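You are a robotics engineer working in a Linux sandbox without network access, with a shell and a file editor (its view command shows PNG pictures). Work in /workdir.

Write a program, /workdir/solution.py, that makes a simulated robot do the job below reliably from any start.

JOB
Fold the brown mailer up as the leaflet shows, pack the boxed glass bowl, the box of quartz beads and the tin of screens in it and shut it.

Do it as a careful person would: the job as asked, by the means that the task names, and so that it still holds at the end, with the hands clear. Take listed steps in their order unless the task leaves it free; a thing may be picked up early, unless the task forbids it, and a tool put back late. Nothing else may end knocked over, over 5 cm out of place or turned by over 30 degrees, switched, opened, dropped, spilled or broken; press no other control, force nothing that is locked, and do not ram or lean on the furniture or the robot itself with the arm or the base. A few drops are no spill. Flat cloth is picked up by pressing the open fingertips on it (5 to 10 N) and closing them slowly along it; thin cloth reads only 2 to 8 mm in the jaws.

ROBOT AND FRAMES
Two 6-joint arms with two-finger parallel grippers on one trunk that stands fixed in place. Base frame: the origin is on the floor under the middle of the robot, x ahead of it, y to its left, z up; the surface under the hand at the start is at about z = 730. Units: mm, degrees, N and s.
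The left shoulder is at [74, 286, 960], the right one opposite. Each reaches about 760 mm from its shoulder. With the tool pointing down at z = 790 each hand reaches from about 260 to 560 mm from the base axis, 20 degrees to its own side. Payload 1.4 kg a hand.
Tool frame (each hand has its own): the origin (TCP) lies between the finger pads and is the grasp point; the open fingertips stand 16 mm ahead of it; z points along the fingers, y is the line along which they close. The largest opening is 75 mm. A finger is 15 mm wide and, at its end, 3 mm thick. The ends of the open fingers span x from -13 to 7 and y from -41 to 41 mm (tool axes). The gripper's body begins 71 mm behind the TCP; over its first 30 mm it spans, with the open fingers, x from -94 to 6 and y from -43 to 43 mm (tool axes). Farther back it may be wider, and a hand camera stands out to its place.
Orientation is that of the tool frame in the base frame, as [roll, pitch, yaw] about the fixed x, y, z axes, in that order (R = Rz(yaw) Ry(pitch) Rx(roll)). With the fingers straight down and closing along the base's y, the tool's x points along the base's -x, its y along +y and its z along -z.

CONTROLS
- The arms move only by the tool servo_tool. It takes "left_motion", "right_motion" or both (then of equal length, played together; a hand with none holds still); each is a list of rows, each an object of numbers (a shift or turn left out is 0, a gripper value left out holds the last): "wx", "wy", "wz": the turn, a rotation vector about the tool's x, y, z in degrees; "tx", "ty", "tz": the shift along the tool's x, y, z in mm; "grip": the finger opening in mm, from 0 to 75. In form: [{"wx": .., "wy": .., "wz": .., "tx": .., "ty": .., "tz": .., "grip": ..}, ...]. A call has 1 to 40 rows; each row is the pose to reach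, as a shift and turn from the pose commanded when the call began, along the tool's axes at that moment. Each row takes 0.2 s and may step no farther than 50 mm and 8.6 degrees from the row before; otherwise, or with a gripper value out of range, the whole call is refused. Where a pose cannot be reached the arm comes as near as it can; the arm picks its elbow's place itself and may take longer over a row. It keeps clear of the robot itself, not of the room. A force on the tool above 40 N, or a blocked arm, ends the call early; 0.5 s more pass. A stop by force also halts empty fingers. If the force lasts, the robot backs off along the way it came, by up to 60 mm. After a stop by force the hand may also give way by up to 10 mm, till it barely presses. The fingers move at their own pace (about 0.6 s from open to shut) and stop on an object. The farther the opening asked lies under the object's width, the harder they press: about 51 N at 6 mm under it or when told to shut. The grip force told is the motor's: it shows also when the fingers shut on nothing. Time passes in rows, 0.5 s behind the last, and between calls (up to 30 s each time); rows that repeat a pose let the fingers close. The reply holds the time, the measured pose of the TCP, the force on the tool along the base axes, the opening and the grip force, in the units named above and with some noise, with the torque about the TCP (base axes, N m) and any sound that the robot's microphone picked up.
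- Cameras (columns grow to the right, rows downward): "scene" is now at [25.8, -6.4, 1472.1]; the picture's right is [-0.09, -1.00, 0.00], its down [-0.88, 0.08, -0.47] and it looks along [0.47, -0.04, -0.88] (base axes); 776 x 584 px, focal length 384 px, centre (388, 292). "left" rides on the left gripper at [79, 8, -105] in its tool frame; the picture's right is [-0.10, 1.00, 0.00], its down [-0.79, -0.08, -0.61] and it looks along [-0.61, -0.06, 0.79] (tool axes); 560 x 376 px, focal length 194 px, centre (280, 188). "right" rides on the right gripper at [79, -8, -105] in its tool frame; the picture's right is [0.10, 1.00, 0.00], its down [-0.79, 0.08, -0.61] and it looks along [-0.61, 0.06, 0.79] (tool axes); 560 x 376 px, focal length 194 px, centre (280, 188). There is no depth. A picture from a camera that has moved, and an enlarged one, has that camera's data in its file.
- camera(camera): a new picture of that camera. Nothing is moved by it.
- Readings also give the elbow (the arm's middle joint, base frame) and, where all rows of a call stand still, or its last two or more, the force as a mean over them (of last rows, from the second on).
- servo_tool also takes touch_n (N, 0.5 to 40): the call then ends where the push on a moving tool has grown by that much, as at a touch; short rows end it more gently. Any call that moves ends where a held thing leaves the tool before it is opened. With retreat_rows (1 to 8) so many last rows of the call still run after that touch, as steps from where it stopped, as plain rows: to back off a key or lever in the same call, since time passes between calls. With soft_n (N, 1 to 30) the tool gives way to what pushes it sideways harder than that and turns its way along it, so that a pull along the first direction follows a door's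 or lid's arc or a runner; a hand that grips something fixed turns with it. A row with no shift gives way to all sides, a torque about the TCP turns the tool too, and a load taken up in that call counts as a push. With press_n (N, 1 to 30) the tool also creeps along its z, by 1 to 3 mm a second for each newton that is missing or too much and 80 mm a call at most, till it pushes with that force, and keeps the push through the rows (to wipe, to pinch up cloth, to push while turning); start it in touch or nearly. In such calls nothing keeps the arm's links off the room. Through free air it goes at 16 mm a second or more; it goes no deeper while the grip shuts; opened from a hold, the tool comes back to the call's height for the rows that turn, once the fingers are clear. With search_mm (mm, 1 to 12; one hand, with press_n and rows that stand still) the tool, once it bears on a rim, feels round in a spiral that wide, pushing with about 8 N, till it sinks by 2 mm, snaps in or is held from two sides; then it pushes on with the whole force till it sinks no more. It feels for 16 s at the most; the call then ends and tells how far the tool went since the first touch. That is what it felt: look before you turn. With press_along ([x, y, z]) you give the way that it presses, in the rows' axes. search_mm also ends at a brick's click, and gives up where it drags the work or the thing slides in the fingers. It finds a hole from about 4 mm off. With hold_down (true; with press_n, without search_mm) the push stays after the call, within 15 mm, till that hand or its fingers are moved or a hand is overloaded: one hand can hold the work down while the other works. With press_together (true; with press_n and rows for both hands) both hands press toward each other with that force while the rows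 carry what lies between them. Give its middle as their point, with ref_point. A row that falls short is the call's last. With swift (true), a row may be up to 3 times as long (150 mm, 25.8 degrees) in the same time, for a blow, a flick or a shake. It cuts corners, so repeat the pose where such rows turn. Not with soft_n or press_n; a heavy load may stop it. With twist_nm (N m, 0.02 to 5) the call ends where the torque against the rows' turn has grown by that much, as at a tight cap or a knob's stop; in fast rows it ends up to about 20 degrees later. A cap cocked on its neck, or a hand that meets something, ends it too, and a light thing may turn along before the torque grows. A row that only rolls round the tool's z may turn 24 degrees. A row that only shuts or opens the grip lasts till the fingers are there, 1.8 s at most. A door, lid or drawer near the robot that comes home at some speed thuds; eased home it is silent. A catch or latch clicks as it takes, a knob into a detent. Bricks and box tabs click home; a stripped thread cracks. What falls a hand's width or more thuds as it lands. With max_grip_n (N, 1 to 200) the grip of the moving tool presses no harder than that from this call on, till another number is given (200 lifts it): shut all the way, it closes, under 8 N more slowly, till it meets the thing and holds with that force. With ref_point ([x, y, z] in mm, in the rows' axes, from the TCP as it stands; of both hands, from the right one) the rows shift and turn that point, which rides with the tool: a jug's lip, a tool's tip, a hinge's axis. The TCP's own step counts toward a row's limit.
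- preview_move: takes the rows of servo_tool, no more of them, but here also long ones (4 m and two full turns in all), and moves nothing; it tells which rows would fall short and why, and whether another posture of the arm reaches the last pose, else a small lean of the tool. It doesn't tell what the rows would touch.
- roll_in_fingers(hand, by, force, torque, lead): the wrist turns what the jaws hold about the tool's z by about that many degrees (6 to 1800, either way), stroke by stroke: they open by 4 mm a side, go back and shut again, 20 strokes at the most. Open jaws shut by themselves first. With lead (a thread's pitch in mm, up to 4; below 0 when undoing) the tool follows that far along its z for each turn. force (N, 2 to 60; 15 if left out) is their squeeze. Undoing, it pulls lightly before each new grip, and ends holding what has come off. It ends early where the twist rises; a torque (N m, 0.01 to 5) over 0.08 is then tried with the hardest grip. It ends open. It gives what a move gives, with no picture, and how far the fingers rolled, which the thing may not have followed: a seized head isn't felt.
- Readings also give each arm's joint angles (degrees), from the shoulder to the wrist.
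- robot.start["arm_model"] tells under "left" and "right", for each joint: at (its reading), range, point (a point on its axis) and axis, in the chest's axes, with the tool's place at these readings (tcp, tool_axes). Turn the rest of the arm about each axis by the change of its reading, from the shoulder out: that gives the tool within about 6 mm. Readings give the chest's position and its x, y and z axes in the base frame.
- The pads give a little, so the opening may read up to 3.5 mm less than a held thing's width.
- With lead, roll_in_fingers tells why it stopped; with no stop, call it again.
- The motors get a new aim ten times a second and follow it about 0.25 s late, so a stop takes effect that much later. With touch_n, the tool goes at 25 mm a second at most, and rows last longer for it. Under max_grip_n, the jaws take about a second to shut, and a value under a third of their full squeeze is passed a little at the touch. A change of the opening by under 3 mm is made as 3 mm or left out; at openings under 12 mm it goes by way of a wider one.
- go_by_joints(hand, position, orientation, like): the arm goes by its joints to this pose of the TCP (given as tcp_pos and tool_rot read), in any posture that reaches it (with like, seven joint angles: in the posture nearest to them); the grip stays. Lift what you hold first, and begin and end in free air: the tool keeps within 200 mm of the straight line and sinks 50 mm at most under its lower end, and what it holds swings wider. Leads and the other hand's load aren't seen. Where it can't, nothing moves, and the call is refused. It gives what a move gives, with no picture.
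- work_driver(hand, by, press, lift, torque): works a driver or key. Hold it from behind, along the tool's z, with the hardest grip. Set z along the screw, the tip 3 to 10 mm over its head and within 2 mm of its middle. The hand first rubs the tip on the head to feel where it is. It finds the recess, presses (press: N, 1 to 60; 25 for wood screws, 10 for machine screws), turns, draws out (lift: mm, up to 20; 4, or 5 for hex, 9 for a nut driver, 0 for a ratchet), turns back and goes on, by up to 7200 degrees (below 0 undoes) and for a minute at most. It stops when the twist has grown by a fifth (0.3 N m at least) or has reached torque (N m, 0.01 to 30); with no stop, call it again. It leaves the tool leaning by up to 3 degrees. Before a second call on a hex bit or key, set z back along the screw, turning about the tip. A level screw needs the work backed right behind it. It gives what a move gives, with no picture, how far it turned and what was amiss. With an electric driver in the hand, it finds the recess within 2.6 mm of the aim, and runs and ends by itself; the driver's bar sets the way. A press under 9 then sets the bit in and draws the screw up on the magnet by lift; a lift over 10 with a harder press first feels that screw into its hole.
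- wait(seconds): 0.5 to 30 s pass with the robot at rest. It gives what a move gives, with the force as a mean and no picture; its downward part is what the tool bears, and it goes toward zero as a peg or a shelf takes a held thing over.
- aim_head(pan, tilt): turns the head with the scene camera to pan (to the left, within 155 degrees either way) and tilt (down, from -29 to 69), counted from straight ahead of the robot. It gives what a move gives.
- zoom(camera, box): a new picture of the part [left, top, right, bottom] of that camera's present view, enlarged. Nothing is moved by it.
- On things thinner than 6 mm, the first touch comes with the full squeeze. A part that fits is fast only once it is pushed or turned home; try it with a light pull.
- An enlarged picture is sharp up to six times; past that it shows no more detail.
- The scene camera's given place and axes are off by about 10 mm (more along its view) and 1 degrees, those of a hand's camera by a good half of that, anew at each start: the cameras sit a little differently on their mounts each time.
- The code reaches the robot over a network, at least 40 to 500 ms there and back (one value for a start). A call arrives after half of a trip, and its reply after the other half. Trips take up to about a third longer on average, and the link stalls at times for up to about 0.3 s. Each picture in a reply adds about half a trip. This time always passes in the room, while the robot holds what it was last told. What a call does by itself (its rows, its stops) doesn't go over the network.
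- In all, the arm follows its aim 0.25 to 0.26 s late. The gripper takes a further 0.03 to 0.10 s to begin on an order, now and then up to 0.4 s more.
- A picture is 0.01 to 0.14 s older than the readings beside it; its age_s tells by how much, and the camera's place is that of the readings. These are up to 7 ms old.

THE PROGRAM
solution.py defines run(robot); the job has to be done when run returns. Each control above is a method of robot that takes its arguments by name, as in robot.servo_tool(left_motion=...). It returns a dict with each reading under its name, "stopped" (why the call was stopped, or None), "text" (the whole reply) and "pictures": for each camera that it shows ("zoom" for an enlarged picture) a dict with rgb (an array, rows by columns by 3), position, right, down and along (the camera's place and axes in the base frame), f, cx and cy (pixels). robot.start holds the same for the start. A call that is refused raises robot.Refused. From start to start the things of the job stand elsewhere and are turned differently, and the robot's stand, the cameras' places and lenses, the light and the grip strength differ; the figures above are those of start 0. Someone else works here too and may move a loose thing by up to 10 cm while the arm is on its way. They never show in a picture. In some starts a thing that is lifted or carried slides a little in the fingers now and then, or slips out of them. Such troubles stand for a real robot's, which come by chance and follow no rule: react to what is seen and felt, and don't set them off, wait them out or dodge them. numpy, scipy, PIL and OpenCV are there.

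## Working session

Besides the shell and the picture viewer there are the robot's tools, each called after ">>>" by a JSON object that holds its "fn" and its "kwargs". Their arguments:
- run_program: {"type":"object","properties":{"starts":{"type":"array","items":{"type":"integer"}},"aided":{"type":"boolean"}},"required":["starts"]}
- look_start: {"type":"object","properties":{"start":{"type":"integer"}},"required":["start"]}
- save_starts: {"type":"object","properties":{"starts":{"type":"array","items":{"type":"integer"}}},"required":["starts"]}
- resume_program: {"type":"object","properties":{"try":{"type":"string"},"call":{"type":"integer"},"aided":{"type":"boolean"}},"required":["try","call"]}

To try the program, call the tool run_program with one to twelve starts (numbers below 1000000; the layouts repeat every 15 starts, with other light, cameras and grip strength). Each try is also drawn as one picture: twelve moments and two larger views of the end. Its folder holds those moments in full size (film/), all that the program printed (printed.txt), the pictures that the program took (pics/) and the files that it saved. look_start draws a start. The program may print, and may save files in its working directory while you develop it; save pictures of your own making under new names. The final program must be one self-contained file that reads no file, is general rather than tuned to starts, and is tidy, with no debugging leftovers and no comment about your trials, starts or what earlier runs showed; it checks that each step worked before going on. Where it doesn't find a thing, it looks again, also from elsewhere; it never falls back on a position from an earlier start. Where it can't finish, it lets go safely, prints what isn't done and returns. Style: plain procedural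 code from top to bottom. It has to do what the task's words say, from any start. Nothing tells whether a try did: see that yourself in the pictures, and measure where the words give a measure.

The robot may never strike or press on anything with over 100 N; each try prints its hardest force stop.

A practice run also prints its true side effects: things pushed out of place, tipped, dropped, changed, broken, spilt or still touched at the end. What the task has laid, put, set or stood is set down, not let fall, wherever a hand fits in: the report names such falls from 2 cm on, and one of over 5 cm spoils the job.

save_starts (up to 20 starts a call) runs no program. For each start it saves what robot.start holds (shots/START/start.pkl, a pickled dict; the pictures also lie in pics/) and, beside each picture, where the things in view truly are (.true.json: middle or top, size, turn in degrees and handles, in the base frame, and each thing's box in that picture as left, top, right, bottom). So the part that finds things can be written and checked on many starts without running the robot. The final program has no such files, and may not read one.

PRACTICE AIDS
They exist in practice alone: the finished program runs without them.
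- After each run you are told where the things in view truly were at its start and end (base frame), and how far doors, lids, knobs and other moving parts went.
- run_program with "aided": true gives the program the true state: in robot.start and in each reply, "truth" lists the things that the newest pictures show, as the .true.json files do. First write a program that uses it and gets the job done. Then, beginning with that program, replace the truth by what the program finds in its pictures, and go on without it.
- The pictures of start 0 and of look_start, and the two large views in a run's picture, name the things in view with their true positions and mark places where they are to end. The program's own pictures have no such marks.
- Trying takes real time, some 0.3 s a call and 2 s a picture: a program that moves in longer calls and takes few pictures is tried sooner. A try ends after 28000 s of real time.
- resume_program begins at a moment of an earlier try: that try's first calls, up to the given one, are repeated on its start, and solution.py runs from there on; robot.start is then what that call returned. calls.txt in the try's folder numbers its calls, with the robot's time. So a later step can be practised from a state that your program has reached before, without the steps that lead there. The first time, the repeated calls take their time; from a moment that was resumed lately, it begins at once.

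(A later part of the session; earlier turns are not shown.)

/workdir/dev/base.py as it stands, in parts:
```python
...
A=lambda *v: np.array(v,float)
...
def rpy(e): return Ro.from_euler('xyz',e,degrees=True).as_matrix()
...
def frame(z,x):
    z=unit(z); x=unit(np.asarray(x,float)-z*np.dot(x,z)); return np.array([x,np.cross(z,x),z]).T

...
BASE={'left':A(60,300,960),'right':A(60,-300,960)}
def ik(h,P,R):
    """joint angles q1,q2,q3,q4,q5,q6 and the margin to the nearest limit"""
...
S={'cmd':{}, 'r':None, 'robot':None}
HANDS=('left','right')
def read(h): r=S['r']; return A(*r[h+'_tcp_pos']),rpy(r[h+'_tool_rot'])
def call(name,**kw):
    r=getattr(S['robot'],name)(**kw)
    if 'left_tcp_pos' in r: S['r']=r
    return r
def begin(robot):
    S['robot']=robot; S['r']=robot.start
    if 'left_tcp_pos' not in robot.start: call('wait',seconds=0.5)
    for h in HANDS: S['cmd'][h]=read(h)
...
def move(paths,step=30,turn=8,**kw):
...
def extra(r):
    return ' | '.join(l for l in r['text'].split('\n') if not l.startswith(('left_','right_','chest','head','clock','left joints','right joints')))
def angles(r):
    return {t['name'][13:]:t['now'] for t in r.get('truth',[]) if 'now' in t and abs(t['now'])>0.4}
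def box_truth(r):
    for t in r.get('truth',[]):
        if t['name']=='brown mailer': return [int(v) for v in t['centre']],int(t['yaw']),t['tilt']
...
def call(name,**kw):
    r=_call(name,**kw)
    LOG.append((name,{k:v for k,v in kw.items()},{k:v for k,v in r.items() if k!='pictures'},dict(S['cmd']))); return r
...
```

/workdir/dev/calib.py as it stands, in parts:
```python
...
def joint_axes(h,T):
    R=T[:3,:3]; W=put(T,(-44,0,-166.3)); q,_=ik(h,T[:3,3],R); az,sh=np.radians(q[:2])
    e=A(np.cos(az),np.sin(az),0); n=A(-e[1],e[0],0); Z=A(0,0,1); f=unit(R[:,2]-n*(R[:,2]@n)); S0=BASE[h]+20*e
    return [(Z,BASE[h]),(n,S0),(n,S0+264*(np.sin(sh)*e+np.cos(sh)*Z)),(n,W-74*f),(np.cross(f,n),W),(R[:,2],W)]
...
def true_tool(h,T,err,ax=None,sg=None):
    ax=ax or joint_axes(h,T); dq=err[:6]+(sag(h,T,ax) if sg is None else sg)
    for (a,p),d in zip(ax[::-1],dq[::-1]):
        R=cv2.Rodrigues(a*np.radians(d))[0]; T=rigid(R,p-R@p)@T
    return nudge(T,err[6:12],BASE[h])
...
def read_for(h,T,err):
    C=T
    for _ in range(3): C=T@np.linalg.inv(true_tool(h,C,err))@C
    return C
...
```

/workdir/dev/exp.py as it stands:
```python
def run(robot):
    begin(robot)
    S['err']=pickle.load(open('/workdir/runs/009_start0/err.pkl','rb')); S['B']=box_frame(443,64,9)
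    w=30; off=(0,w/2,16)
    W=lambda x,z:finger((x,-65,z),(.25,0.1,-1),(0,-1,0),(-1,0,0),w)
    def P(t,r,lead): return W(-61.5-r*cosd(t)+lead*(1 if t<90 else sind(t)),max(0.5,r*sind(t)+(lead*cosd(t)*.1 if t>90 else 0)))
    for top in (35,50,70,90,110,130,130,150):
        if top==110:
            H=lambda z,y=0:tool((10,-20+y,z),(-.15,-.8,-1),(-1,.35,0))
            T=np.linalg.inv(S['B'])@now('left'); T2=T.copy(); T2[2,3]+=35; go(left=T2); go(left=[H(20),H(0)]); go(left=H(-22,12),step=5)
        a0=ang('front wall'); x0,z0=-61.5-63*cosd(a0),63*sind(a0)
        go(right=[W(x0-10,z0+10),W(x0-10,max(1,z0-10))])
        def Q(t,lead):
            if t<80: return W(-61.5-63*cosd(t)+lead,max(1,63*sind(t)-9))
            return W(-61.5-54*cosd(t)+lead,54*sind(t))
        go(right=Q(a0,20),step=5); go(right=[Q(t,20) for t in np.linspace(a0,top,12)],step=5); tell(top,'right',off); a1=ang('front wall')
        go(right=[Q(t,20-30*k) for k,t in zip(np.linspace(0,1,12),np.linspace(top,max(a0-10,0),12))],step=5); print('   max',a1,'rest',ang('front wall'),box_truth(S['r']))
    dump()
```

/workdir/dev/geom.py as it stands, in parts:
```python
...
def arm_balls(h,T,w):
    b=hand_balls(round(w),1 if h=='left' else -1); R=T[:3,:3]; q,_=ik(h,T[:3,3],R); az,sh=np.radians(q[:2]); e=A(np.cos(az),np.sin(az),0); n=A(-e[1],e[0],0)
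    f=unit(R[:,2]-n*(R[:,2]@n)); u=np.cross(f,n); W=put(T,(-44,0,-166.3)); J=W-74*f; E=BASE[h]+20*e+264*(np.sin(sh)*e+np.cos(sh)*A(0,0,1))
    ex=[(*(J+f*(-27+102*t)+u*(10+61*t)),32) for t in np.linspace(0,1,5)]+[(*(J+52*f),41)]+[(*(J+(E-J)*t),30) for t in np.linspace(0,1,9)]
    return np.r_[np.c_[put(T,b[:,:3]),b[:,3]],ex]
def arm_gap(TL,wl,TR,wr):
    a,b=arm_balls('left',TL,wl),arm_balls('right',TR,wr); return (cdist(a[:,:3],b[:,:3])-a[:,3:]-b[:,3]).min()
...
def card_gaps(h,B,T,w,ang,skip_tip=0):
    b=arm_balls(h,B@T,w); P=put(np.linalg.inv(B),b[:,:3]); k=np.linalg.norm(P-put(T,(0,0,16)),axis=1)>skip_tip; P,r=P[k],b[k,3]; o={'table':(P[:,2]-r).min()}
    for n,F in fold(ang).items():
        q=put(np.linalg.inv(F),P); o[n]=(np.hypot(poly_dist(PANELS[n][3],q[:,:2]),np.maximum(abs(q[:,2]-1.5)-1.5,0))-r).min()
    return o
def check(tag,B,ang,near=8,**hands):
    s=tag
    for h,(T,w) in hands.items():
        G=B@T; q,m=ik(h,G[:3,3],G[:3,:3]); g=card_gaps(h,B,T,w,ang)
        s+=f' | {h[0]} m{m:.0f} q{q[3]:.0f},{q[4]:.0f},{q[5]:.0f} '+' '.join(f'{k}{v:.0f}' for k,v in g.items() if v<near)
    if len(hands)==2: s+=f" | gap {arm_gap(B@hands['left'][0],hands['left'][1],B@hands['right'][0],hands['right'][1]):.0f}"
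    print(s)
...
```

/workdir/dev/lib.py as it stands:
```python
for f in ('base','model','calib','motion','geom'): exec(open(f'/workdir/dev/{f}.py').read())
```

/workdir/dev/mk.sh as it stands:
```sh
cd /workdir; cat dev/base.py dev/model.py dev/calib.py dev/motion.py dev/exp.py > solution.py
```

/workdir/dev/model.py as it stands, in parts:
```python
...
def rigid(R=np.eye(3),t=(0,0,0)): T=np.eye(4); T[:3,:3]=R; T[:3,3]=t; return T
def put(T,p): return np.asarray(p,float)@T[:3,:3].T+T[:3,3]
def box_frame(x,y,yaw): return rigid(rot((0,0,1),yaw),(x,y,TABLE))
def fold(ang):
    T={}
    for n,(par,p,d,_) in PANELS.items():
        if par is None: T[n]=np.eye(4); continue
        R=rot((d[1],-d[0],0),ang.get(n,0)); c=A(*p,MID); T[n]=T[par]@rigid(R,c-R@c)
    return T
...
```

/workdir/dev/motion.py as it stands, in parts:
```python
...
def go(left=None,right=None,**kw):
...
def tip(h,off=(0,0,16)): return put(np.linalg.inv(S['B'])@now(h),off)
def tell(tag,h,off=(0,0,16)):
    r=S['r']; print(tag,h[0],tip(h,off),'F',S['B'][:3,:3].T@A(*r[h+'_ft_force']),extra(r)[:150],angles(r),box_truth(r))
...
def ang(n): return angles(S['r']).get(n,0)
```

```bash
cd /workdir && python - <<'E'
s=open('dev/exp.py').read()
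a=s.index("        go(right=[Q(t,20-30"); b=s.index("print('   max'")
s=s[:a]+"        p=tip('right',off); go(right=[W(p[0]-5,p[2]+3),W(p[0]-20,72)],step=5); "+s[b:]
s=s.replace("(35,50,70,90,110,130,130,150)","(50,70,90,110,120,130,130,138)").replace("go(right=[W(x0-10,z0+10)","go(right=[W(x0-10,72),W(x0-10,z0+10)")
open('dev/exp.py','w').write(s)
E
sh dev/mk.sh
```

```text
(no output)
```

>>> {"fn": "resume_program", "kwargs": {"try": "026_start0", "call": 177, "aided": true}}

```text
start 0: the program ran to its end; ended at 350 s after 35 calls; force stops 0; side effects: spares mailer is still touched; picture: runs/028_start0/film.png
truly, at the start (base frame, mm): brown mailer middle [441.0, 68.0, 731.0], turned -83.0 degrees; boxed glass bowl middle [322.0, -175.0, 742.0], turned 13.0 degrees; brown mailer inside top [445.0, 68.0, 733.0], turned -83.0 degrees; box of quartz beads middle [299.0, -296.0, 739.0], turned -43.0 degrees; tin of screens middle [421.0, -313.0, 739.0], turned -63.0 degrees; brown mailer front wall middle [349.0, 57.0, 731.0], turned to 0.0 degrees (shut 90.0, open 0.0); brown mailer right front ear middle [364.0, -65.0, 731.0], turned to -0.0 degrees (shut 90.0, open 0.0); brown mailer left front ear middle [336.0, 178.0, 731.0], turned to -0.0 degrees (shut 90.0, open 0.0); brown mailer right inner wall middle [464.0, -130.0, 731.0], turned to 0.0 degrees (shut 90.0, open 0.0); brown mailer right wall top middle [460.0, -96.0, 731.0], turned to 0.0 degrees (shut 90.0, open 0.0); brown mailer right outer wall middle [456.0, -62.0, 731.0], turned to 0.0 degrees (shut 90.0, open 0.0); brown mailer left outer wall middle [426.0, 197.0, 731.0], turned to 0.0 degrees (shut 90.0, open 0.0); brown mailer left wall top middle [422.0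, 231.0, 731.0], turned to 0.0 degrees (shut 90.0, open 0.0); mailer leaflet middle [649.0, -285.0, 863.0], turned -90.0 degrees; brown mailer back wall middle [534.0, 78.0, 731.0], turned to -0.0 degrees (shut 90.0, open 0.0); brown mailer left inner wall middle [418.0, 265.0, 731.0], turned to 0.0 degrees (shut 90.0, open 0.0)
truly, at the end (base frame, mm): brown mailer middle [443.0, 62.0, 731.0], turned -81.0 degrees; boxed glass bowl middle [322.0, -175.0, 742.0], turned 13.0 degrees; brown mailer inside top [447.0, 62.0, 733.0], turned -81.0 degrees; box of quartz beads middle [299.0, -296.0, 739.0], turned -43.0 degrees; tin of screens middle [421.0, -313.0, 739.0], turned -63.0 degrees; brown mailer front wall middle [377.0, 51.0, 762.0], turned to 79.9 degrees (shut 90.0, open 0.0); brown mailer right front ear middle [396.0, -70.0, 761.0], turned to -1.2 degrees (shut 90.0, open 0.0); brown mailer back wall middle [535.0, 77.0, 731.0], turned to 0.0 degrees (shut 90.0, open 0.0); brown mailer right outer wall middle [464.0, -67.0, 732.0], turned to 0.1 degrees (shut 90.0, open 0.0); brown mailer left outer wall middle [422.0, 190.0, 732.0], turned to 0.1 degrees (shut 90.0, open 0.0); brown mailer right wall top middle [470.0, -101.0, 732.0], turned to -0.1 degrees (shut 90.0, open 0.0); brown mailer left front ear middle [357.0, 172.0, 761.0], turned to -1.2 degrees (shut 90.0, open 0.0); brown mailer left back ear middle [514.0, 197.0, 732.0], turned to 0.0 degrees (shut 90.0, open 0.0); brown mailer right back ear middle [553.0, -44.0, 732.0], turned to 0.0 degrees (shut 90.0, open 0.0); brown mailer left wall top middle [417.0, 224.0, 732.0], turned to -0.1 degrees (shut 90.0, open 0.0); brown mailer right inner wall middle [475.0, -135.0, 732.0], turned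 to -0.0 degrees (shut 90.0, open 0.0)
truly, parts that move: brown mailer front wall turns from 90 (shut) to 0 (open) degrees: 0 at the start, 0 to 138.5 on the way, 79.9 at the end; brown mailer right front ear turns from 90 (shut) to 0 (open) degrees: -0 at the start, -7.2 to -0 on the way, -1.2 at the end; brown mailer left front ear turns from 90 (shut) to 0 (open) degrees: -0 at the start, -7.2 to -0 on the way, -1.2 at the end; brown mailer right inner wall turns from 90 (shut) to 0 (open) degrees: 0 at the start, 0 to 0 on the way, -0 at the end; brown mailer right wall top turns from 90 (shut) to 0 (open) degrees: 0 at the start, -0.1 to 0 on the way, -0.1 at the end; brown mailer right outer wall turns from 90 (shut) to 0 (open) degrees: 0 at the start, 0 to 0.2 on the way, 0.1 at the end; brown mailer left outer wall turns from 90 (shut) to 0 (open) degrees: 0 at the start, 0 to 0.7 on the way, 0.1 at the end; brown mailer left wall top turns from 90 (shut) to 0 (open) degrees: 0 at the start, -0.1 to 0 on the way, -0.1 at the end
50 r [-106.5  -65.    32. ] F [-6.5  1.6 -3.7]  {'front wall': 36.8, 'left outer wall': 0.7} ([443, 64, 731], -81, 0)
   max 36.8 rest 14.9 ([443, 64, 731], -81, 0)
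70 r [-82.9 -66.3  47.5] F [-9.5 -1.2  3.8]  {'front wall': 65.4, 'left outer wall': 0.7} ([443, 64, 731], -81, 0)
   max 65.4 rest 31.2 ([443, 64, 731], -81, 0)
90 r [-55.5 -65.8  50.5] F [-10.   -2.8  -0.8]  {'front wall': 93.7, 'left outer wall': 0.6} ([443, 64, 731], -81, 0)
   max 93.7 rest 46.7 ([443, 64, 731], -81, 0)
110 r [-39.  -66.3  47.2] F [-11.4  -4.1  -0.9]  {'front wall': 113.0, 'left outer wall': 0.5} ([443, 64, 731], -81, 0)
   max 113.0 rest 59.2 ([443, 64, 731], -81, 0)
120 r [-29.1 -66.2  44.9] F [-7.9 -2.8  1.2]  {'front wall': 124.7, 'left outer wall': 0.5} ([443, 63, 731], -81, 0)
   max 124.7 rest 67.4 ([443, 63, 731], -81, 0)
130 r [-20.5 -66.4  39.7] F [-11.1  -3.4   3.1]  {'front wall': 135.2, 'right front ear': -1.3, 'left front ear': -1.4} ([443, 63, 731], -81, 0)
   max 135.2 rest 74.8 ([443, 63, 731], -81, 0)
130 r [-20.5 -67.7  40.1] F [-10.   -3.6   1. ]  {'front wall': 135.0, 'right front ear': -1.4, 'left front ear': -1.4} ([443, 62, 731], -81, 0)
   max 135.0 rest 77.1 ([443, 62, 731], -81, 0)
138 r [-18.3 -67.5  36.6] F [-9.8 -3.6  6.3]  {'front wall': 138.5, 'right front ear': -7.2, 'left front ear': -7.2} ([443, 62, 731], -81, 0)
   max 138.5 rest 80.0 ([443, 62, 731], -81, 0)
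```

```bash
cd /workdir && python - <<'E'
s=open('dev/exp.py').read()
s=s.replace("for top in (50,70,90,110,120,130,130,138):","for i,(top,hold) in enumerate(((70,0),(70,10),(70,30),(70,0),(70,0),(125,0),(125,10),(125,30),(125,30),(125,0),(125,0))):")
s=s.replace("if top==110:","if i==5:").replace("tell(top,'right',off); a1=ang('front wall')","a0=ang('front wall'); hold and call('wait',seconds=hold); a1=ang('front wall')")
s=s.replace("print('   max',a1,'rest',ang('front wall'),box_truth(S['r']))","a2=ang('front wall'); call('wait',seconds=5); print(hold,a0,a1,'rest',a2,ang('front wall'))")
open('dev/exp.py','w').write(s)
E
sh dev/mk.sh
```

```text
(no output)
```

>>> {"fn": "resume_program", "kwargs": {"try": "026_start0", "call": 177, "aided": true}}

```text
start 0: the program ran to its end; ended at 549 s after 63 calls; force stops 0; side effects: spares mailer is still touched; picture: runs/029_start0/film.png
truly, at the start (base frame, mm): brown mailer middle [441.0, 68.0, 731.0], turned -83.0 degrees; boxed glass bowl middle [322.0, -175.0, 742.0], turned 13.0 degrees; brown mailer inside top [445.0, 68.0, 733.0], turned -83.0 degrees; box of quartz beads middle [299.0, -296.0, 739.0], turned -43.0 degrees; tin of screens middle [421.0, -313.0, 739.0], turned -63.0 degrees; brown mailer front wall middle [349.0, 57.0, 731.0], turned to 0.0 degrees (shut 90.0, open 0.0); brown mailer right front ear middle [364.0, -65.0, 731.0], turned to -0.0 degrees (shut 90.0, open 0.0); brown mailer left front ear middle [336.0, 178.0, 731.0], turned to -0.0 degrees (shut 90.0, open 0.0); brown mailer right inner wall middle [464.0, -130.0, 731.0], turned to 0.0 degrees (shut 90.0, open 0.0); brown mailer right wall top middle [460.0, -96.0, 731.0], turned to 0.0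 degrees (shut 90.0, open 0.0); brown mailer right outer wall middle [456.0, -62.0, 731.0], turned to 0.0 degrees (shut 90.0, open 0.0); brown mailer left outer wall middle [426.0, 197.0, 731.0], turned to 0.0 degrees (shut 90.0, open 0.0); brown mailer left wall top middle [422.0, 231.0, 731.0], turned to 0.0 degrees (shut 90.0, open 0.0); mailer leaflet middle [649.0, -285.0, 863.0], turned -90.0 degrees; brown mailer back wall middle [534.0, 78.0, 731.0], turned to -0.0 degrees (shut 90.0, open 0.0); brown mailer left inner wall middle [418.0, 265.0, 731.0], turned to 0.0 degrees (shut 90.0, open 0.0)
truly, at the end (base frame, mm): brown mailer middle [443.0, 60.0, 731.0], turned -81.0 degrees; boxed glass bowl middle [322.0, -175.0, 742.0], turned 13.0 degrees; brown mailer inside top [447.0, 61.0, 733.0], turned -81.0 degrees; box of quartz beads middle [299.0, -296.0, 739.0], turned -43.0 degrees; tin of screens middle [421.0, -313.0, 739.0], turned -63.0 degrees; brown mailer front wall middle [377.0, 49.0, 762.0], turned to 79.0 degrees (shut 90.0, open 0.0); brown mailer right front ear middle [397.0, -71.0, 761.0], turned to -0.1 degrees (shut 90.0, open 0.0); brown mailer back wall middle [535.0, 76.0, 731.0], turned to 0.0 degrees (shut 90.0, open 0.0); brown mailer right outer wall middle [464.0, -68.0, 732.0], turned to 0.0 degrees (shut 90.0, open 0.0); brown mailer left outer wall middle [422.0, 189.0, 732.0], turned to 0.1 degrees (shut 90.0, open 0.0); brown mailer right wall top middle [470.0, -102.0, 732.0], turned to -0.0 degrees (shut 90.0, open 0.0); brown mailer left front ear middle [357.0, 170.0, 761.0], turned to -0.1 degrees (shut 90.0, open 0.0); brown mailer left back ear middle [514.0, 196.0, 732.0], turned to 0.0 degrees (shut 90.0, open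 0.0); brown mailer right back ear middle [554.0, -45.0, 731.0], turned to 0.0 degrees (shut 90.0, open 0.0); brown mailer left wall top middle [416.0, 223.0, 732.0], turned to -0.1 degrees (shut 90.0, open 0.0); brown mailer right inner wall middle [476.0, -136.0, 732.0], turned to -0.0 degrees (shut 90.0, open 0.0)
truly, parts that move: brown mailer front wall turns from 90 (shut) to 0 (open) degrees: 0 at the start, 0 to 133.5 on the way, 79 at the end; brown mailer right front ear turns from 90 (shut) to 0 (open) degrees: -0 at the start, -0.1 to -0 on the way, -0.1 at the end; brown mailer left front ear turns from 90 (shut) to 0 (open) degrees: -0 at the start, -0.1 to -0 on the way, -0.1 at the end; brown mailer right inner wall turns from 90 (shut) to 0 (open) degrees: 0 at the start, 0 to 0 on the way, -0 at the end; brown mailer right wall top turns from 90 (shut) to 0 (open) degrees: 0 at the start, 0 to 0 on the way, -0 at the end; brown mailer right outer wall turns from 90 (shut) to 0 (open) degrees: 0 at the start, 0 to 0.2 on the way, 0 at the end; brown mailer left outer wall turns from 90 (shut) to 0 (open) degrees: 0 at the start, 0 to 0.7 on the way, 0.1 at the end; brown mailer left wall top turns from 90 (shut) to 0 (open) degrees: 0 at the start, -0.1 to 0 on the way, -0.1 at the end
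0 63.7 63.7 rest 30.5 30.5
10 70.7 71.4 rest 40.1 40.1
30 76.7 77.3 rest 44.1 44.1
0 76.8 76.8 rest 44.1 44.1
0 77.8 77.8 rest 44.2 44.1
0 129.0 129.0 rest 68.0 67.8
10 132.6 133.0 rest 78.9 78.9
30 130.9 131.7 rest 79.1 78.9
30 130.2 131.3 rest 79.1 78.9
0 132.9 132.9 rest 79.3 78.9
0 133.5 133.5 rest 79.1 79.0
```

```bash
cd /workdir
cat > dev/motion.py <<'E'

# ---------------------------------------------------------------- true poses
def sind(a): return np.sin(np.radians(a))
def cosd(a): return np.cos(np.radians(a))
def read_T(h): P,R=read(h); return rigid(R,P)
def now(h): return true_tool(h,read_T(h),S['err'][h])
def here(h): return np.linalg.inv(S['B'])@now(h)
def tool(p,z,x,off=(0,0,16)):
    R=frame(z,x); return rigid(R,A(*p)-R@A(*off))
def pose(p,z,x,w=0,out=None,F=None,deep=0):
    """fingertip at p (with `out`: the inner face of the finger on that side); F is the push it gives"""
    off=A(0,0 if out is None else np.sign(frame(z,x)[:,1]@A(*out))*w/2,16-deep)
    return tool(p,z,x,off),w,off,F
GIVE=np.degrees(1/A(270,300,300,18,14.4,10.8))+A(0,.03,.06,.36,1.15,0)
def cmd_of(h,T,off=None,F=None):
    C=read_for(h,S['B']@T,S['err'][h])
    if F is not None:
        ax=joint_axes(h,C); tp=put(C,off); F=S['B'][:3,:3]@A(*F)
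        for (a,p),g in zip(ax[::-1],GIVE[::-1]):
            R=cv2.Rodrigues(a*np.radians(g*(a@np.cross(tp-p,F))/1000))[0]; C=rigid(R,p-R@p)@C
    return C[:3,3],C[:3,:3]
def go(left=None,right=None,**kw):
    paths={}
    for h,L in (('left',left),('right',right)):
        if L is None: continue
        L=L if isinstance(L,list) else [L]
        paths[h]=[(*cmd_of(h,T,off,F),w) for T,w,off,F in L]; S['off',h]=L[-1][2]
    r=move(paths,**kw)
    for h in paths:
        for k in r:
            if k.startswith(h+' hand out of reach'): print('SHORT',h,r[k]); S['cmd'][h]=read(h)
    return r
def do(h,L,**kw): return go(**{h:L},**kw)
def fk(h,q):
    az,q2,q3,q4,q5,q6=q; e=A(cosd(az),sind(az),0); n=A(-e[1],e[0],0); Z=A(0,0,1); d=lambda a:sind(a)*e+cosd(a)*Z
    f=d(q2+q3+q4); W=BASE[h]+20*e+264*d(q2)+np.hypot(245,60)*d(q2+q3-np.degrees(np.arctan2(60,245)))+74*f
    up=np.cross(f,n); z=cosd(q5)*f+sind(q5)*n; x=-cosd(q6)*up-sind(q6)*np.cross(z,up); R=np.array([x,np.cross(z,x),z]).T
    return W+166.3*z+44*x,R
def swing(h,P,R,w=None):
    """by the joints, in rows"""
    a,b=ik(h,*S['cmd'][h])[0],ik(h,P,R)[0]; n=int(np.abs(b-a).max()/6)+2
    return move({h:[(*fk(h,a+(b-a)*t),w) for t in np.linspace(0,1,n)[1:]]},step=45)
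def hop(h,p): return swing(h,*cmd_of(h,p[0]),p[1])
PARK={'left':(A(230,540,1000),rpy([180,0,-130])),'right':(A(230,-540,1000),rpy([180,0,130]))}
def park(h): swing(h,*PARK[h])
def shift(h,d,w=None):
    P,R=read(h); return move({h:[(P+S['B'][:3,:3]@A(*d),R,w)]})
def tip(h): return put(here(h),S['off',h])
SHORT={'left':'L','right':'R','front':'f','back':'b','wall':'','ear':'e','outer':'o','inner':'i','top':'t','lid':'lid','wing':'w','tuck':'tuck','flap':''}
def tell(tag,h):
    r=S['r']; a={''.join(SHORT.get(w,w) for w in k.split()):v for k,v in angles(r).items() if abs(v)>1}
    last=S.setdefault('told',{}); ch={k:v for k,v in a.items() if abs(v-last.get(k,0))>.9}; last.update(ch)
    b=box_truth(r); bb='' if b==S.get('toldb') or not b else f'box{b[0]},{b[1]+90},{b[2]}'; S['toldb']=b or S.get('toldb')
    print(tag,h[0],tip(h).round(),'F',(S['B'][:3,:3].T@A(*r[h+'_ft_force'])).round(),*[f'{k}={v:.0f}' for k,v in ch.items()],bb,extra(r)[:150])
def truth_frame():
    t=[t for t in S['r']['truth'] if t['name']=='brown mailer']
    return box_frame(*t[0]['centre'][:2],t[0]['yaw']+90) if t else S['B']
def ang(n): return angles(S['r']).get(n,0)
def setup(robot,s=0,B=(441,68,7)):
    begin(robot); S['err']=pickle.load(open(f'/workdir/runs/009_start{s}/err.pkl','rb')); S['B']=box_frame(*B); S['B']=truth_frame()
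    S['cam']=pickle.load(open(f'/workdir/shots/{s}/start.pkl','rb'))['pictures']['scene']
E
cat > /tmp/t.py <<'E'
exec(open('/workdir/dev/lib.py').read())
for h in HANDS:
    P,R=A(400,30,800),frame((.3,.2,-1),(-1,.3,0)); P2,R2=fk(h,ik(h,P,R)[0]); print(P2,np.abs(R2-R).max())
E
python /tmp/t.py
cat > dev/exp.py <<'E'
def run(robot):
    setup(robot)
    H=lambda z,F=None:pose((-22,-20,z),(-.15,-.8,-1),(-1,.35,0),F=F)
    hop('left',H(70)); go(left=[H(12),H(3)]); go(left=H(3,(0,0,-20)),step=5); tell('hold','left')
    hop('right',pose((-150,-90,60),(0,0,-1),(0,-1,0)))
    for lean,yaw,w,out,turn in ((.06,0,75,-1,0),(.15,0,60,-1,0),(0,0,0,None,0),(.2,0,0,None,0),(0,0,30,1,0),(.06,0,75,-1,1),(.1,-.5,75,-1,0),(.1,.5,75,-1,0),(.1,0,0,None,1))*2:
        W=lambda x,z,F=None,t=0:pose((x,-70,z),(lean-turn*np.radians(t),0,-1),(yaw,-1,0),w,out and (out,0,0),F)
        S['B']=truth_frame(); o=[]; a0=ang('front wall'); x0=-124.3-(0 if out==-1 else 2.5)-abs(yaw)*6
        go(right=[W(x0-5,25),W(x0-5,8),W(x0-5,0,(0,0,-5))]); go(right=W(x0,0,(4,0,-4)),step=5); best=0
        for t in np.arange(2,18,2):
            go(right=W(x0+63*(1-cosd(t)),62*sind(t),(4,0,t*.2),t),step=1.5); p=tip('right'); a=ang('front wall')
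            if a<best-1 or (t>7 and a<1.5) or best>10.5: break
            best=a; o.append(f'{a:.0f}:{p[2]-63*sind(a):.1f}')
        go(right=W(-135,28)); print(lean,yaw,w,out,turn,'from',a0,*o)
        if ang('front wall')>.5: go(right=[W(-112,20),W(-112,3,(0,0,-4)),W(-112,20)],step=8)
E
sh dev/mk.sh
```

```text
[400.  30. 800.] 2.220446049250313e-16
[400.  30. 800.] 3.3306690738754696e-16
```

>>> {"fn": "run_program", "kwargs": {"starts": [0], "aided": true}}

```text
start 0: the program ran to its end; ended at 239 s after 151 calls; force stops 0; side effects: spares mailer is still touched; picture: runs/030_start0/film.png
truly, at the start (base frame, mm): brown mailer middle [441.0, 68.0, 731.0], turned -83.0 degrees; boxed glass bowl middle [322.0, -175.0, 742.0], turned 13.0 degrees; brown mailer inside top [445.0, 68.0, 733.0], turned -83.0 degrees; box of quartz beads middle [299.0, -296.0, 739.0], turned -43.0 degrees; tin of screens middle [421.0, -313.0, 739.0], turned -63.0 degrees; brown mailer front wall middle [349.0, 57.0, 731.0], turned to 0.0 degrees (shut 90.0, open 0.0); brown mailer right front ear middle [364.0, -65.0, 731.0], turned to -0.0 degrees (shut 90.0, open 0.0); brown mailer left front ear middle [336.0, 178.0, 731.0], turned to -0.0 degrees (shut 90.0, open 0.0); brown mailer right inner wall middle [464.0, -130.0, 731.0], turned to 0.0 degrees (shut 90.0, open 0.0); brown mailer right wall top middle [460.0, -96.0, 731.0], turned to 0.0 degrees (shut 90.0, open 0.0); brown mailer right outer wall middle [456.0, -62.0, 731.0], turned to 0.0 degrees (shut 90.0, open 0.0); brown mailer left outer wall middle [426.0, 197.0, 731.0], turned to 0.0 degrees (shut 90.0, open 0.0); brown mailer left wall top middle [422.0, 231.0, 731.0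], turned to 0.0 degrees (shut 90.0, open 0.0); mailer leaflet middle [649.0, -285.0, 863.0], turned -90.0 degrees; brown mailer back wall middle [534.0, 78.0, 731.0], turned to -0.0 degrees (shut 90.0, open 0.0); brown mailer left inner wall middle [418.0, 265.0, 731.0], turned to 0.0 degrees (shut 90.0, open 0.0)
truly, at the end (base frame, mm): brown mailer middle [442.0, 67.0, 731.0], turned -83.0 degrees; boxed glass bowl middle [322.0, -175.0, 742.0], turned 13.0 degrees; brown mailer inside top [446.0, 68.0, 733.0], turned -83.0 degrees; box of quartz beads middle [299.0, -296.0, 739.0], turned -43.0 degrees; tin of screens middle [421.0, -313.0, 739.0], turned -63.0 degrees; brown mailer front wall middle [350.0, 56.0, 732.0], turned to 0.1 degrees (shut 90.0, open 0.0); brown mailer right front ear middle [366.0, -65.0, 732.0], turned to 0.0 degrees (shut 90.0, open 0.0); brown mailer back wall middle [534.0, 79.0, 731.0], turned to -0.0 degrees (shut 90.0, open 0.0); brown mailer right outer wall middle [458.0, -62.0, 732.0], turned to 0.0 degrees (shut 90.0, open 0.0); brown mailer left outer wall middle [426.0, 196.0, 732.0], turned to 0.0 degrees (shut 90.0, open 0.0); brown mailer left front ear middle [336.0, 178.0, 732.0], turned to 0.0 degrees (shut 90.0, open 0.0); brown mailer right wall top middle [462.0, -96.0, 732.0], turned to -0.0 degrees (shut 90.0, open 0.0); brown mailer right back ear middle [548.0, -43.0, 732.0], turned to 0.0 degrees (shut 90.0, open 0.0); brown mailer left back ear middle [518.0, 200.0, 732.0], turned to 0.0 degrees (shut 90.0, open 0.0); brown mailer left wall top middle [422.0, 231.0, 732.0], turned to -0.0 degrees (shut 90.0, open 0.0); brown mailer right inner wall middle [466.0, -130.0, 732.0], turned to -0.0 degrees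 (shut 90.0, open 0.0)
truly, parts that move: brown mailer front wall turns from 90 (shut) to 0 (open) degrees: 0 at the start, 0 to 10.4 on the way, 0.1 at the end; brown mailer right front ear turns from 90 (shut) to 0 (open) degrees: -0 at the start, -0 to -0 on the way, 0 at the end; brown mailer left front ear turns from 90 (shut) to 0 (open) degrees: -0 at the start, -0 to -0 on the way, 0 at the end; brown mailer right inner wall turns from 90 (shut) to 0 (open) degrees: 0 at the start, 0 to 0 on the way, -0 at the end; brown mailer right wall top turns from 90 (shut) to 0 (open) degrees: 0 at the start, 0 to 0 on the way, -0 at the end; brown mailer right outer wall turns from 90 (shut) to 0 (open) degrees: 0 at the start, 0 to 0 on the way, 0 at the end; brown mailer left outer wall turns from 90 (shut) to 0 (open) degrees: 0 at the start, 0 to 0 on the way, 0 at the end; brown mailer left wall top turns from 90 (shut) to 0 (open) degrees: 0 at the start, 0 to 0 on the way, -0 at the end
hold l [-23. -16.  -1.] F [ 0.  1. 26.] box[441, 68, 731],7,0 
0.06 0 75 -1 0 from 0 0:0.7 2:0.6 4:0.8 6:1.4
0.15 0 60 -1 0 from 0 1:0.7 2:0.8 4:1.0 7:1.3
0 0 0 None 0 from 0 1:0.9 4:0.9 5:0.9 7:0.7
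0.2 0 0 None 0 from 0 2:1.2 1:6.8 1:9.2
0 0 30 1 0 from 0 0:0.6 2:0.9 4:1.1 6:0.7 8:1.9
0.06 0 75 -1 1 from 0 1:1.3 1:6.1 1:8.1
0.1 -0.5 75 -1 0 from 1.3 2:-0.3 4:-0.3 5:-0.3 7:0.0 8:-0.1 10:0.3
0.1 0.5 75 -1 0 from 0 1:0.9 2:1.3 3:1.5 6:1.7
0.1 0 0 None 1 from 0.5 4:-0.1 6:-0.4 7:-0.2
0.06 0 75 -1 0 from 0 2:0.1 2:0.6 5:0.8
0.15 0 60 -1 0 from 0.5 2:0.3 4:0.6 6:0.5 7:0.9 8:1.0 10:0.7
0 0 0 None 0 from 0 1:0.6 3:0.6 5:0.6 6:0.9
0.2 0 0 None 0 from 0 1:1.2 3:1.3
0 0 30 1 0 from 0 1:0.7 2:0.8 4:1.1 7:1.2 8:1.1
0.06 0 75 -1 1 from 0 1:3.2 1:7.1 1:9.7
0.1 -0.5 75 -1 0 from 1.2 1:-0.3 4:-0.3 4:-0.3 6:-0.0 8:0.2
0.1 0.5 75 -1 0 from 0 0:1.4 2:1.5 4:1.3
0.1 0 0 None 1 from 0 2:0.4 5:0.6 7:0.9
```

```bash
cd /workdir && cat > dev/exp.py <<'E'
def run(robot):
    setup(robot)
    H=lambda z,F=None:pose((-22,-30,z),(-.15,-.8,-1),(-1,.35,0),F=F)
    hop('left',H(70)); go(left=[H(12),H(3)]); go(left=H(3,(0,0,-20)),step=5); tell('hold','left')
    hop('right',pose((-150,-90,60),(0,0,-1),(0,-1,0)))
    for N in (8,12,16):
      for lean,yaw,w,out,turn in ((.1,0,60,-1,0),(0,0,0,None,0),(.1,-.5,60,-1,0))*2:
        W=lambda x,z,F=None,t=0:pose((x,-70,z),(lean-turn*np.radians(t),0,-1),(yaw,-1,0),w,out and (out,0,0),F)
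        S['B']=truth_frame(); o=[]; a0=ang('front wall'); x0=-124.3-(0 if out==-1 else 2.5)-abs(yaw)*6
        go(right=[W(x0-5,25),W(x0-5,8),W(x0-5,0,(0,0,-5))]); go(right=W(x0,0,(N,0,-4)),step=5); best=0; p0=tip('right')
        for t in np.arange(2,18,2):
            go(right=W(x0+63*(1-cosd(t)),62*sind(t),(N,0,t*.2),t),step=1.5); p=tip('right'); a=ang('front wall')
            if a<best-1 or (t>7 and a<1.5): break
            best=a; o.append(f'{a:.0f}:{p[2]-63*sind(a):.1f}')
            if best>9.5: o.append('OK'); break
        go(right=W(-135,best+3)); go(right=W(-135,28)); print(N,lean,yaw,w,'from',a0,p0[::2],*o,box_truth(S['r'])[0][:2])
        if ang('front wall')>.5: go(right=[W(-112,20),W(-112,3,(0,0,-4)),W(-112,20)],step=8)
E
sh dev/mk.sh
```

```text
(no output)
```

>>> {"fn": "run_program", "kwargs": {"starts": [0], "aided": true}}

```text
start 0: the program ran to its end; ended at 282 s after 166 calls; force stops 1, the hardest at 40 N; side effects: spares mailer is still touched; picture: runs/031_start0/film.png
truly, at the start (base frame, mm): brown mailer middle [441.0, 68.0, 731.0], turned -83.0 degrees; boxed glass bowl middle [322.0, -175.0, 742.0], turned 13.0 degrees; brown mailer inside top [445.0, 68.0, 733.0], turned -83.0 degrees; box of quartz beads middle [299.0, -296.0, 739.0], turned -43.0 degrees; tin of screens middle [421.0, -313.0, 739.0], turned -63.0 degrees; brown mailer front wall middle [349.0, 57.0, 731.0], turned to 0.0 degrees (shut 90.0, open 0.0); brown mailer right front ear middle [364.0, -65.0, 731.0], turned to -0.0 degrees (shut 90.0, open 0.0); brown mailer left front ear middle [336.0, 178.0, 731.0], turned to -0.0 degrees (shut 90.0, open 0.0); brown mailer right inner wall middle [464.0, -130.0, 731.0],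 turned to 0.0 degrees (shut 90.0, open 0.0); brown mailer right wall top middle [460.0, -96.0, 731.0], turned to 0.0 degrees (shut 90.0, open 0.0); brown mailer right outer wall middle [456.0, -62.0, 731.0], turned to 0.0 degrees (shut 90.0, open 0.0); brown mailer left outer wall middle [426.0, 197.0, 731.0], turned to 0.0 degrees (shut 90.0, open 0.0); brown mailer left wall top middle [422.0, 231.0, 731.0], turned to 0.0 degrees (shut 90.0, open 0.0); mailer leaflet middle [649.0, -285.0, 863.0], turned -90.0 degrees; brown mailer back wall middle [534.0, 78.0, 731.0], turned to -0.0 degrees (shut 90.0, open 0.0); brown mailer left inner wall middle [418.0, 265.0, 731.0], turned to 0.0 degrees (shut 90.0, open 0.0)
truly, at the end (base frame, mm): brown mailer middle [443.0, 64.0, 731.0], turned -80.0 degrees; boxed glass bowl middle [322.0, -175.0, 742.0], turned 13.0 degrees; brown mailer inside top [447.0, 64.0, 733.0], turned -80.0 degrees; box of quartz beads middle [299.0, -296.0, 739.0], turned -43.0 degrees; tin of screens middle [421.0, -313.0, 739.0], turned -63.0 degrees; brown mailer right front ear middle [373.0, -72.0, 732.0], turned to 0.0 degrees (shut 90.0, open 0.0); brown mailer front wall middle [352.0, 48.0, 731.0], turned to 0.0 degrees (shut 90.0, open 0.0); brown mailer right outer wall middle [465.0, -65.0, 732.0], turned to 0.1 degrees (shut 90.0, open 0.0); brown mailer back wall middle [535.0, 79.0, 731.0], turned to 0.0 degrees (shut 90.0, open 0.0); brown mailer right wall top middle [470.0, -99.0, 732.0], turned to -0.1 degrees (shut 90.0, open 0.0); brown mailer left outer wall middle [422.0, 192.0, 732.0], turned to 0.2 degrees (shut 90.0, open 0.0); brown mailer right back ear middle [554.0, -42.0, 732.0], turned to 0.0 degrees (shut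 90.0, open 0.0); brown mailer left front ear middle [332.0, 169.0, 732.0], turned to 0.0 degrees (shut 90.0, open 0.0); brown mailer right inner wall middle [476.0, -133.0, 732.0], turned to -0.0 degrees (shut 90.0, open 0.0); brown mailer left back ear middle [513.0, 199.0, 732.0], turned to 0.0 degrees (shut 90.0, open 0.0); brown mailer left wall top middle [416.0, 226.0, 732.0], turned to -0.0 degrees (shut 90.0, open 0.0)
truly, parts that move: brown mailer front wall turns from 90 (shut) to 0 (open) degrees: 0 at the start, 0 to 12.2 on the way, 0 at the end; brown mailer right front ear turns from 90 (shut) to 0 (open) degrees: -0 at the start, -0 to 0.1 on the way, 0 at the end; brown mailer left front ear turns from 90 (shut) to 0 (open) degrees: -0 at the start, -0 to -0 on the way, 0 at the end; brown mailer right inner wall turns from 90 (shut) to 0 (open) degrees: 0 at the start, 0 to 0 on the way, -0 at the end; brown mailer right wall top turns from 90 (shut) to 0 (open) degrees: 0 at the start, -0.1 to 0 on the way, -0.1 at the end; brown mailer right outer wall turns from 90 (shut) to 0 (open) degrees: 0 at the start, 0 to 0.1 on the way, 0.1 at the end; brown mailer left outer wall turns from 90 (shut) to 0 (open) degrees: 0 at the start, 0 to 0.6 on the way, 0.2 at the end; brown mailer left wall top turns from 90 (shut) to 0 (open) degrees: 0 at the start, 0 to 0 on the way, -0 at the end
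hold l [-25. -26.  -2.] F [ 0.  1. 27.] box[441, 68, 731],7,0 
8 0.1 0 60 from 0 [-119.3    0.2] 1:1.0 2:1.3 5:1.3 8:1.2 10:1.3 OK [441, 68]
8 0 0 0 from 0 [-121.5    0.1] 1:0.8 3:0.8 6:0.9 8:0.9 11:1.0 OK [441, 68]
8 0.1 -0.5 60 from 0 [-121.7    0.3] 1:1.2 4:1.3 5:1.3 7:1.2 8:1.4 [442, 68]
8 0.1 0 60 from 0 [-119.2    0.6] 2:1.2 2:1.2 5:1.5 7:1.4 10:1.6 OK [442, 68]
8 0 0 0 from 0 [-121.7    0.1] 2:1.0 3:0.9 5:1.1 8:0.8 10:0.7 OK [442, 67]
8 0.1 -0.5 60 from 0 [-121.6    0. ] 1:1.0 2:1.2 4:1.4 7:1.3 9:1.5 [442, 67]
STOP stopped in row 12 (left hand): the force on the tool passed its limit at 40 N (the readings are from after the stop); the commanded pose is now the measured one
12 0.1 0 60 from 0 [-119.8    0.4] 4:1.4 5:1.7 6:1.6 8:1.7 10:1.5 OK [444, 67]
12 0 0 0 from 0 [-120.3    1.7] 2:1.3 5:1.2 7:1.3 9:1.8 10:1.3 OK [443, 67]
12 0.1 -0.5 60 from 0 [-119.1    1.9] 3:1.4 4:1.8 5:1.8 8:1.8 [443, 66]
12 0.1 0 60 from 0 [-115.8    2.7] 3:1.6 5:1.3 6:1.7 8:1.9 10:1.7 11:2.3 OK [443, 66]
12 0 0 0 from 0 [-118.9    2. ] 3:1.5 4:1.5 7:1.5 9:1.6 11:1.7 OK [443, 66]
12 0.1 -0.5 60 from 0 [-120.1    1.6] 2:1.8 4:1.9 6:1.8 8:1.6 10:1.9 OK [443, 66]
16 0.1 0 60 from 0 [-115.8    1.7] 3:2.0 6:1.8 8:2.3 10:1.7 12:2.1 OK [443, 65]
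16 0 0 0 from 0 [-118.6    2.6] 3:1.3 5:1.6 9:1.1 10:1.5 OK [443, 64]
16 0.1 -0.5 60 from 0 [-118.     1.3] 2:2.1 4:2.1 6:2.1 8:2.1 11:2.0 OK [443, 64]
16 0.1 0 60 from 0 [-114.9    3.2] 4:1.7 4:2.1 8:1.9 10:2.3 OK [443, 64]
16 0 0 0 from 0 [-117.9    2.5] 3:1.7 5:1.7 8:1.7 10:1.8 OK [443, 64]
16 0.1 -0.5 60 from 0 [-117.9    2.9] 3:2.0 5:2.0 7:1.9 9:2.0 12:2.1 OK [443, 64]
```

```bash
cd /workdir
python - <<'E'
s=open('/workdir/dev/motion.py').read()
a=s.index('def truth_frame'); b=s.index('def ang(n)')
s=s[:a]+'''def truth_frame():
    t={t['name']:t for t in S['r']['truth']}
    if 'brown mailer' not in t: return S['B']
    m=t['brown mailer']; pts=[((0,0),m['centre'])]+[(p,t['brown mailer '+n]['pivot']) for n,p in (('front wall',(-61.5,0)),('back wall',(61.5,0)),('left outer wall',(0,98)),('right outer wall',(0,-98))) if 'brown mailer '+n in t]
    f=lambda v:np.r_[np.ravel([put(box_frame(*v),(*p,0))[:2]-q[:2] for p,q in pts]),(v[2]-m['yaw']-90+180)%360-180]
    return box_frame(*least_squares(f,[*m['centre'][:2],m['yaw']+90]).x)
'''+s[b:]
open('/workdir/dev/motion.py','w').write(s)
s=open('/workdir/dev/geom.py').read()
s=s.replace("for h,(T,w) in hands.items():","for h,(T,w,*_) in hands.items():")
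s+='''
def sweep(tag,Bs,frames,near=6):
    """frames: list of (angles, {hand: pose}); prints the worst margins over frames and box poses"""
    o={}
    def low(k,v,where):
        if k not in o or v<o[k][0]: o[k]=(v,where)
    for j,b in enumerate(Bs):
        B=box_frame(*b)
        for i,(a,hands) in enumerate(frames):
            for h,(T,w,*_) in hands.items():
                G=B@T; q,m=ik(h,G[:3,3],G[:3,:3]); k='q4' if abs(88-abs(q[3])-m)<.01 else 'q5' if abs(88-abs(q[4])-m)<.01 else 'q6' if abs(118-abs(q[5])-m)<.01 else 'reach'
                low(h[0]+':'+k,m-10,(j,i)); bl=arm_balls(h,G,w)
                low(h[0]+':body',(np.hypot(np.maximum(bl[:,0]-150,0),np.maximum(bl[:,2]-893,0))-bl[:,3]).min()-15,(j,i))
                if j==0:
                    for n,v in card_gaps(h,B,T,w,a,14).items(): low(h[0]+':'+n,v,(j,i))
            if len(hands)==2: low('gap',arm_gap(B@hands['left'][0],hands['left'][1],B@hands['right'][0],hands['right'][1])-12,(j,i))
    print(tag,*[f'{k}={v:.0f}@{w[0]},{w[1]}' for k,(v,w) in o.items() if v<near])
'''
open('/workdir/dev/geom.py','w').write(s)
E
cat > /tmp/t.py <<'E'
exec(open('/workdir/dev/lib.py').read())
def arc(c,d,r,a,t=0): # point at radius r on a flap hinged at c (x,y), flat direction d, t below its middle plane
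    return A(c[0]+d[0]*(r*cosd(a)+t*sind(a)),c[1]+d[1]*(r*cosd(a)+t*sind(a)),1.5+r*sind(a)-t*cosd(a))
Bs=[(441,68,7)]
H=pose((-15,10,3),(-.1,.9,-1),(-1,-.35,0))
sweep('front',Bs,[({'front':a},dict(right=H,left=pose(arc((-61.5,65),(-1,0),65 if a<51 else 54,a,1.5 if a<51 else 4),(0 if a<51 else .3,0,-1),(0,1,0)))) for a in (0,25,50,60,80,100,110)])
Bs=[(380,130,25),(441,68,7),(400,180,20),(360,100,20)]
def P(a,Y=30,roll=.2): return pose(arc((-61.5,Y),(-1,0),35,a),(cosd(a),-roll,-sind(a)),(0,1,0),3)
for Y,roll in ((35,0),(35,.3)): sweep('pinch',Bs,[({'front':a},dict(left=P(a,Y,roll))) for a in (75,90,110,137)])
Bs=[(380,130,25),(420,150,25),(360,180,20),(360,100,20)]
def lidpt(a,X,Y,z=1.5): an={'front':80,'back':a,'lid':min(a*.8,12)}; return an,put(fold(an)['lid'],(X,Y,z))
H=pose((5,10,3),(.3,.8,-1),(-.3,-1,0))
sweep('backlift',Bs,[(an,dict(right=H,left=pose(p,(0,0,-1),(-.33,.95,0)))) for an,p in (lidpt(a,232.5,108,0) for a in (0,15,30,45,55))])
for z,x in (((.3,-1.3,-1),(-1,0,0)),((.5,-1.3,-1),(-1,0,0)),((.3,-1.,-1),(-1,0,0))):
  sweep('back1',Bs,[(an,dict(right=H,left=pose(p,z,x))) for an,p in (lidpt(a,195,108,-np.interp(a,[25,60,100],[32,22,8])) for a in (25,45,70,90,100))])
H=pose((0,-130,3),(0,.9,-1),(-1,0,0))
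sweep('back2',Bs,[(an,dict(right=H,left=pose(p,(.3,-1.3,-1),x))) for an,p in (lidpt(a,195,108,-np.interp(a,[25,60,100,137],[32,22,8,4])) for a in (55,90,110,137))])
E
python /tmp/t.py
```

```text
front r:base=5@0,0 r:fearR=6@0,4 l:front=-2@0,3
pinch l:front=-0@0,1 l:q4=-38@1,3
pinch l:front=-0@0,0 l:q4=-33@1,3
backlift r:base=6@0,0 l:reach=-20@1,0 l:lid=3@0,4 l:tuck=-7@0,4 l:wingL=5@0,1 l:q4=-13@1,2
back1 r:base=6@0,0 r:lid=-8@0,4 r:tuck=-30@0,3 l:wingL=-7@0,0
back1 r:base=6@0,0 r:lid=-8@0,4 r:tuck=-30@0,3 l:wingL=-6@0,1
back1 r:base=6@0,0 r:lid=-8@0,4 r:tuck=-30@0,3 l:wingL=-7@0,0
back2 r:reach=-22@1,0 r:bearR=-5@0,3 r:outerR=4@0,0 l:body=-29@2,3 l:wingL=-2@0,0 l:reach=1@3,3
```

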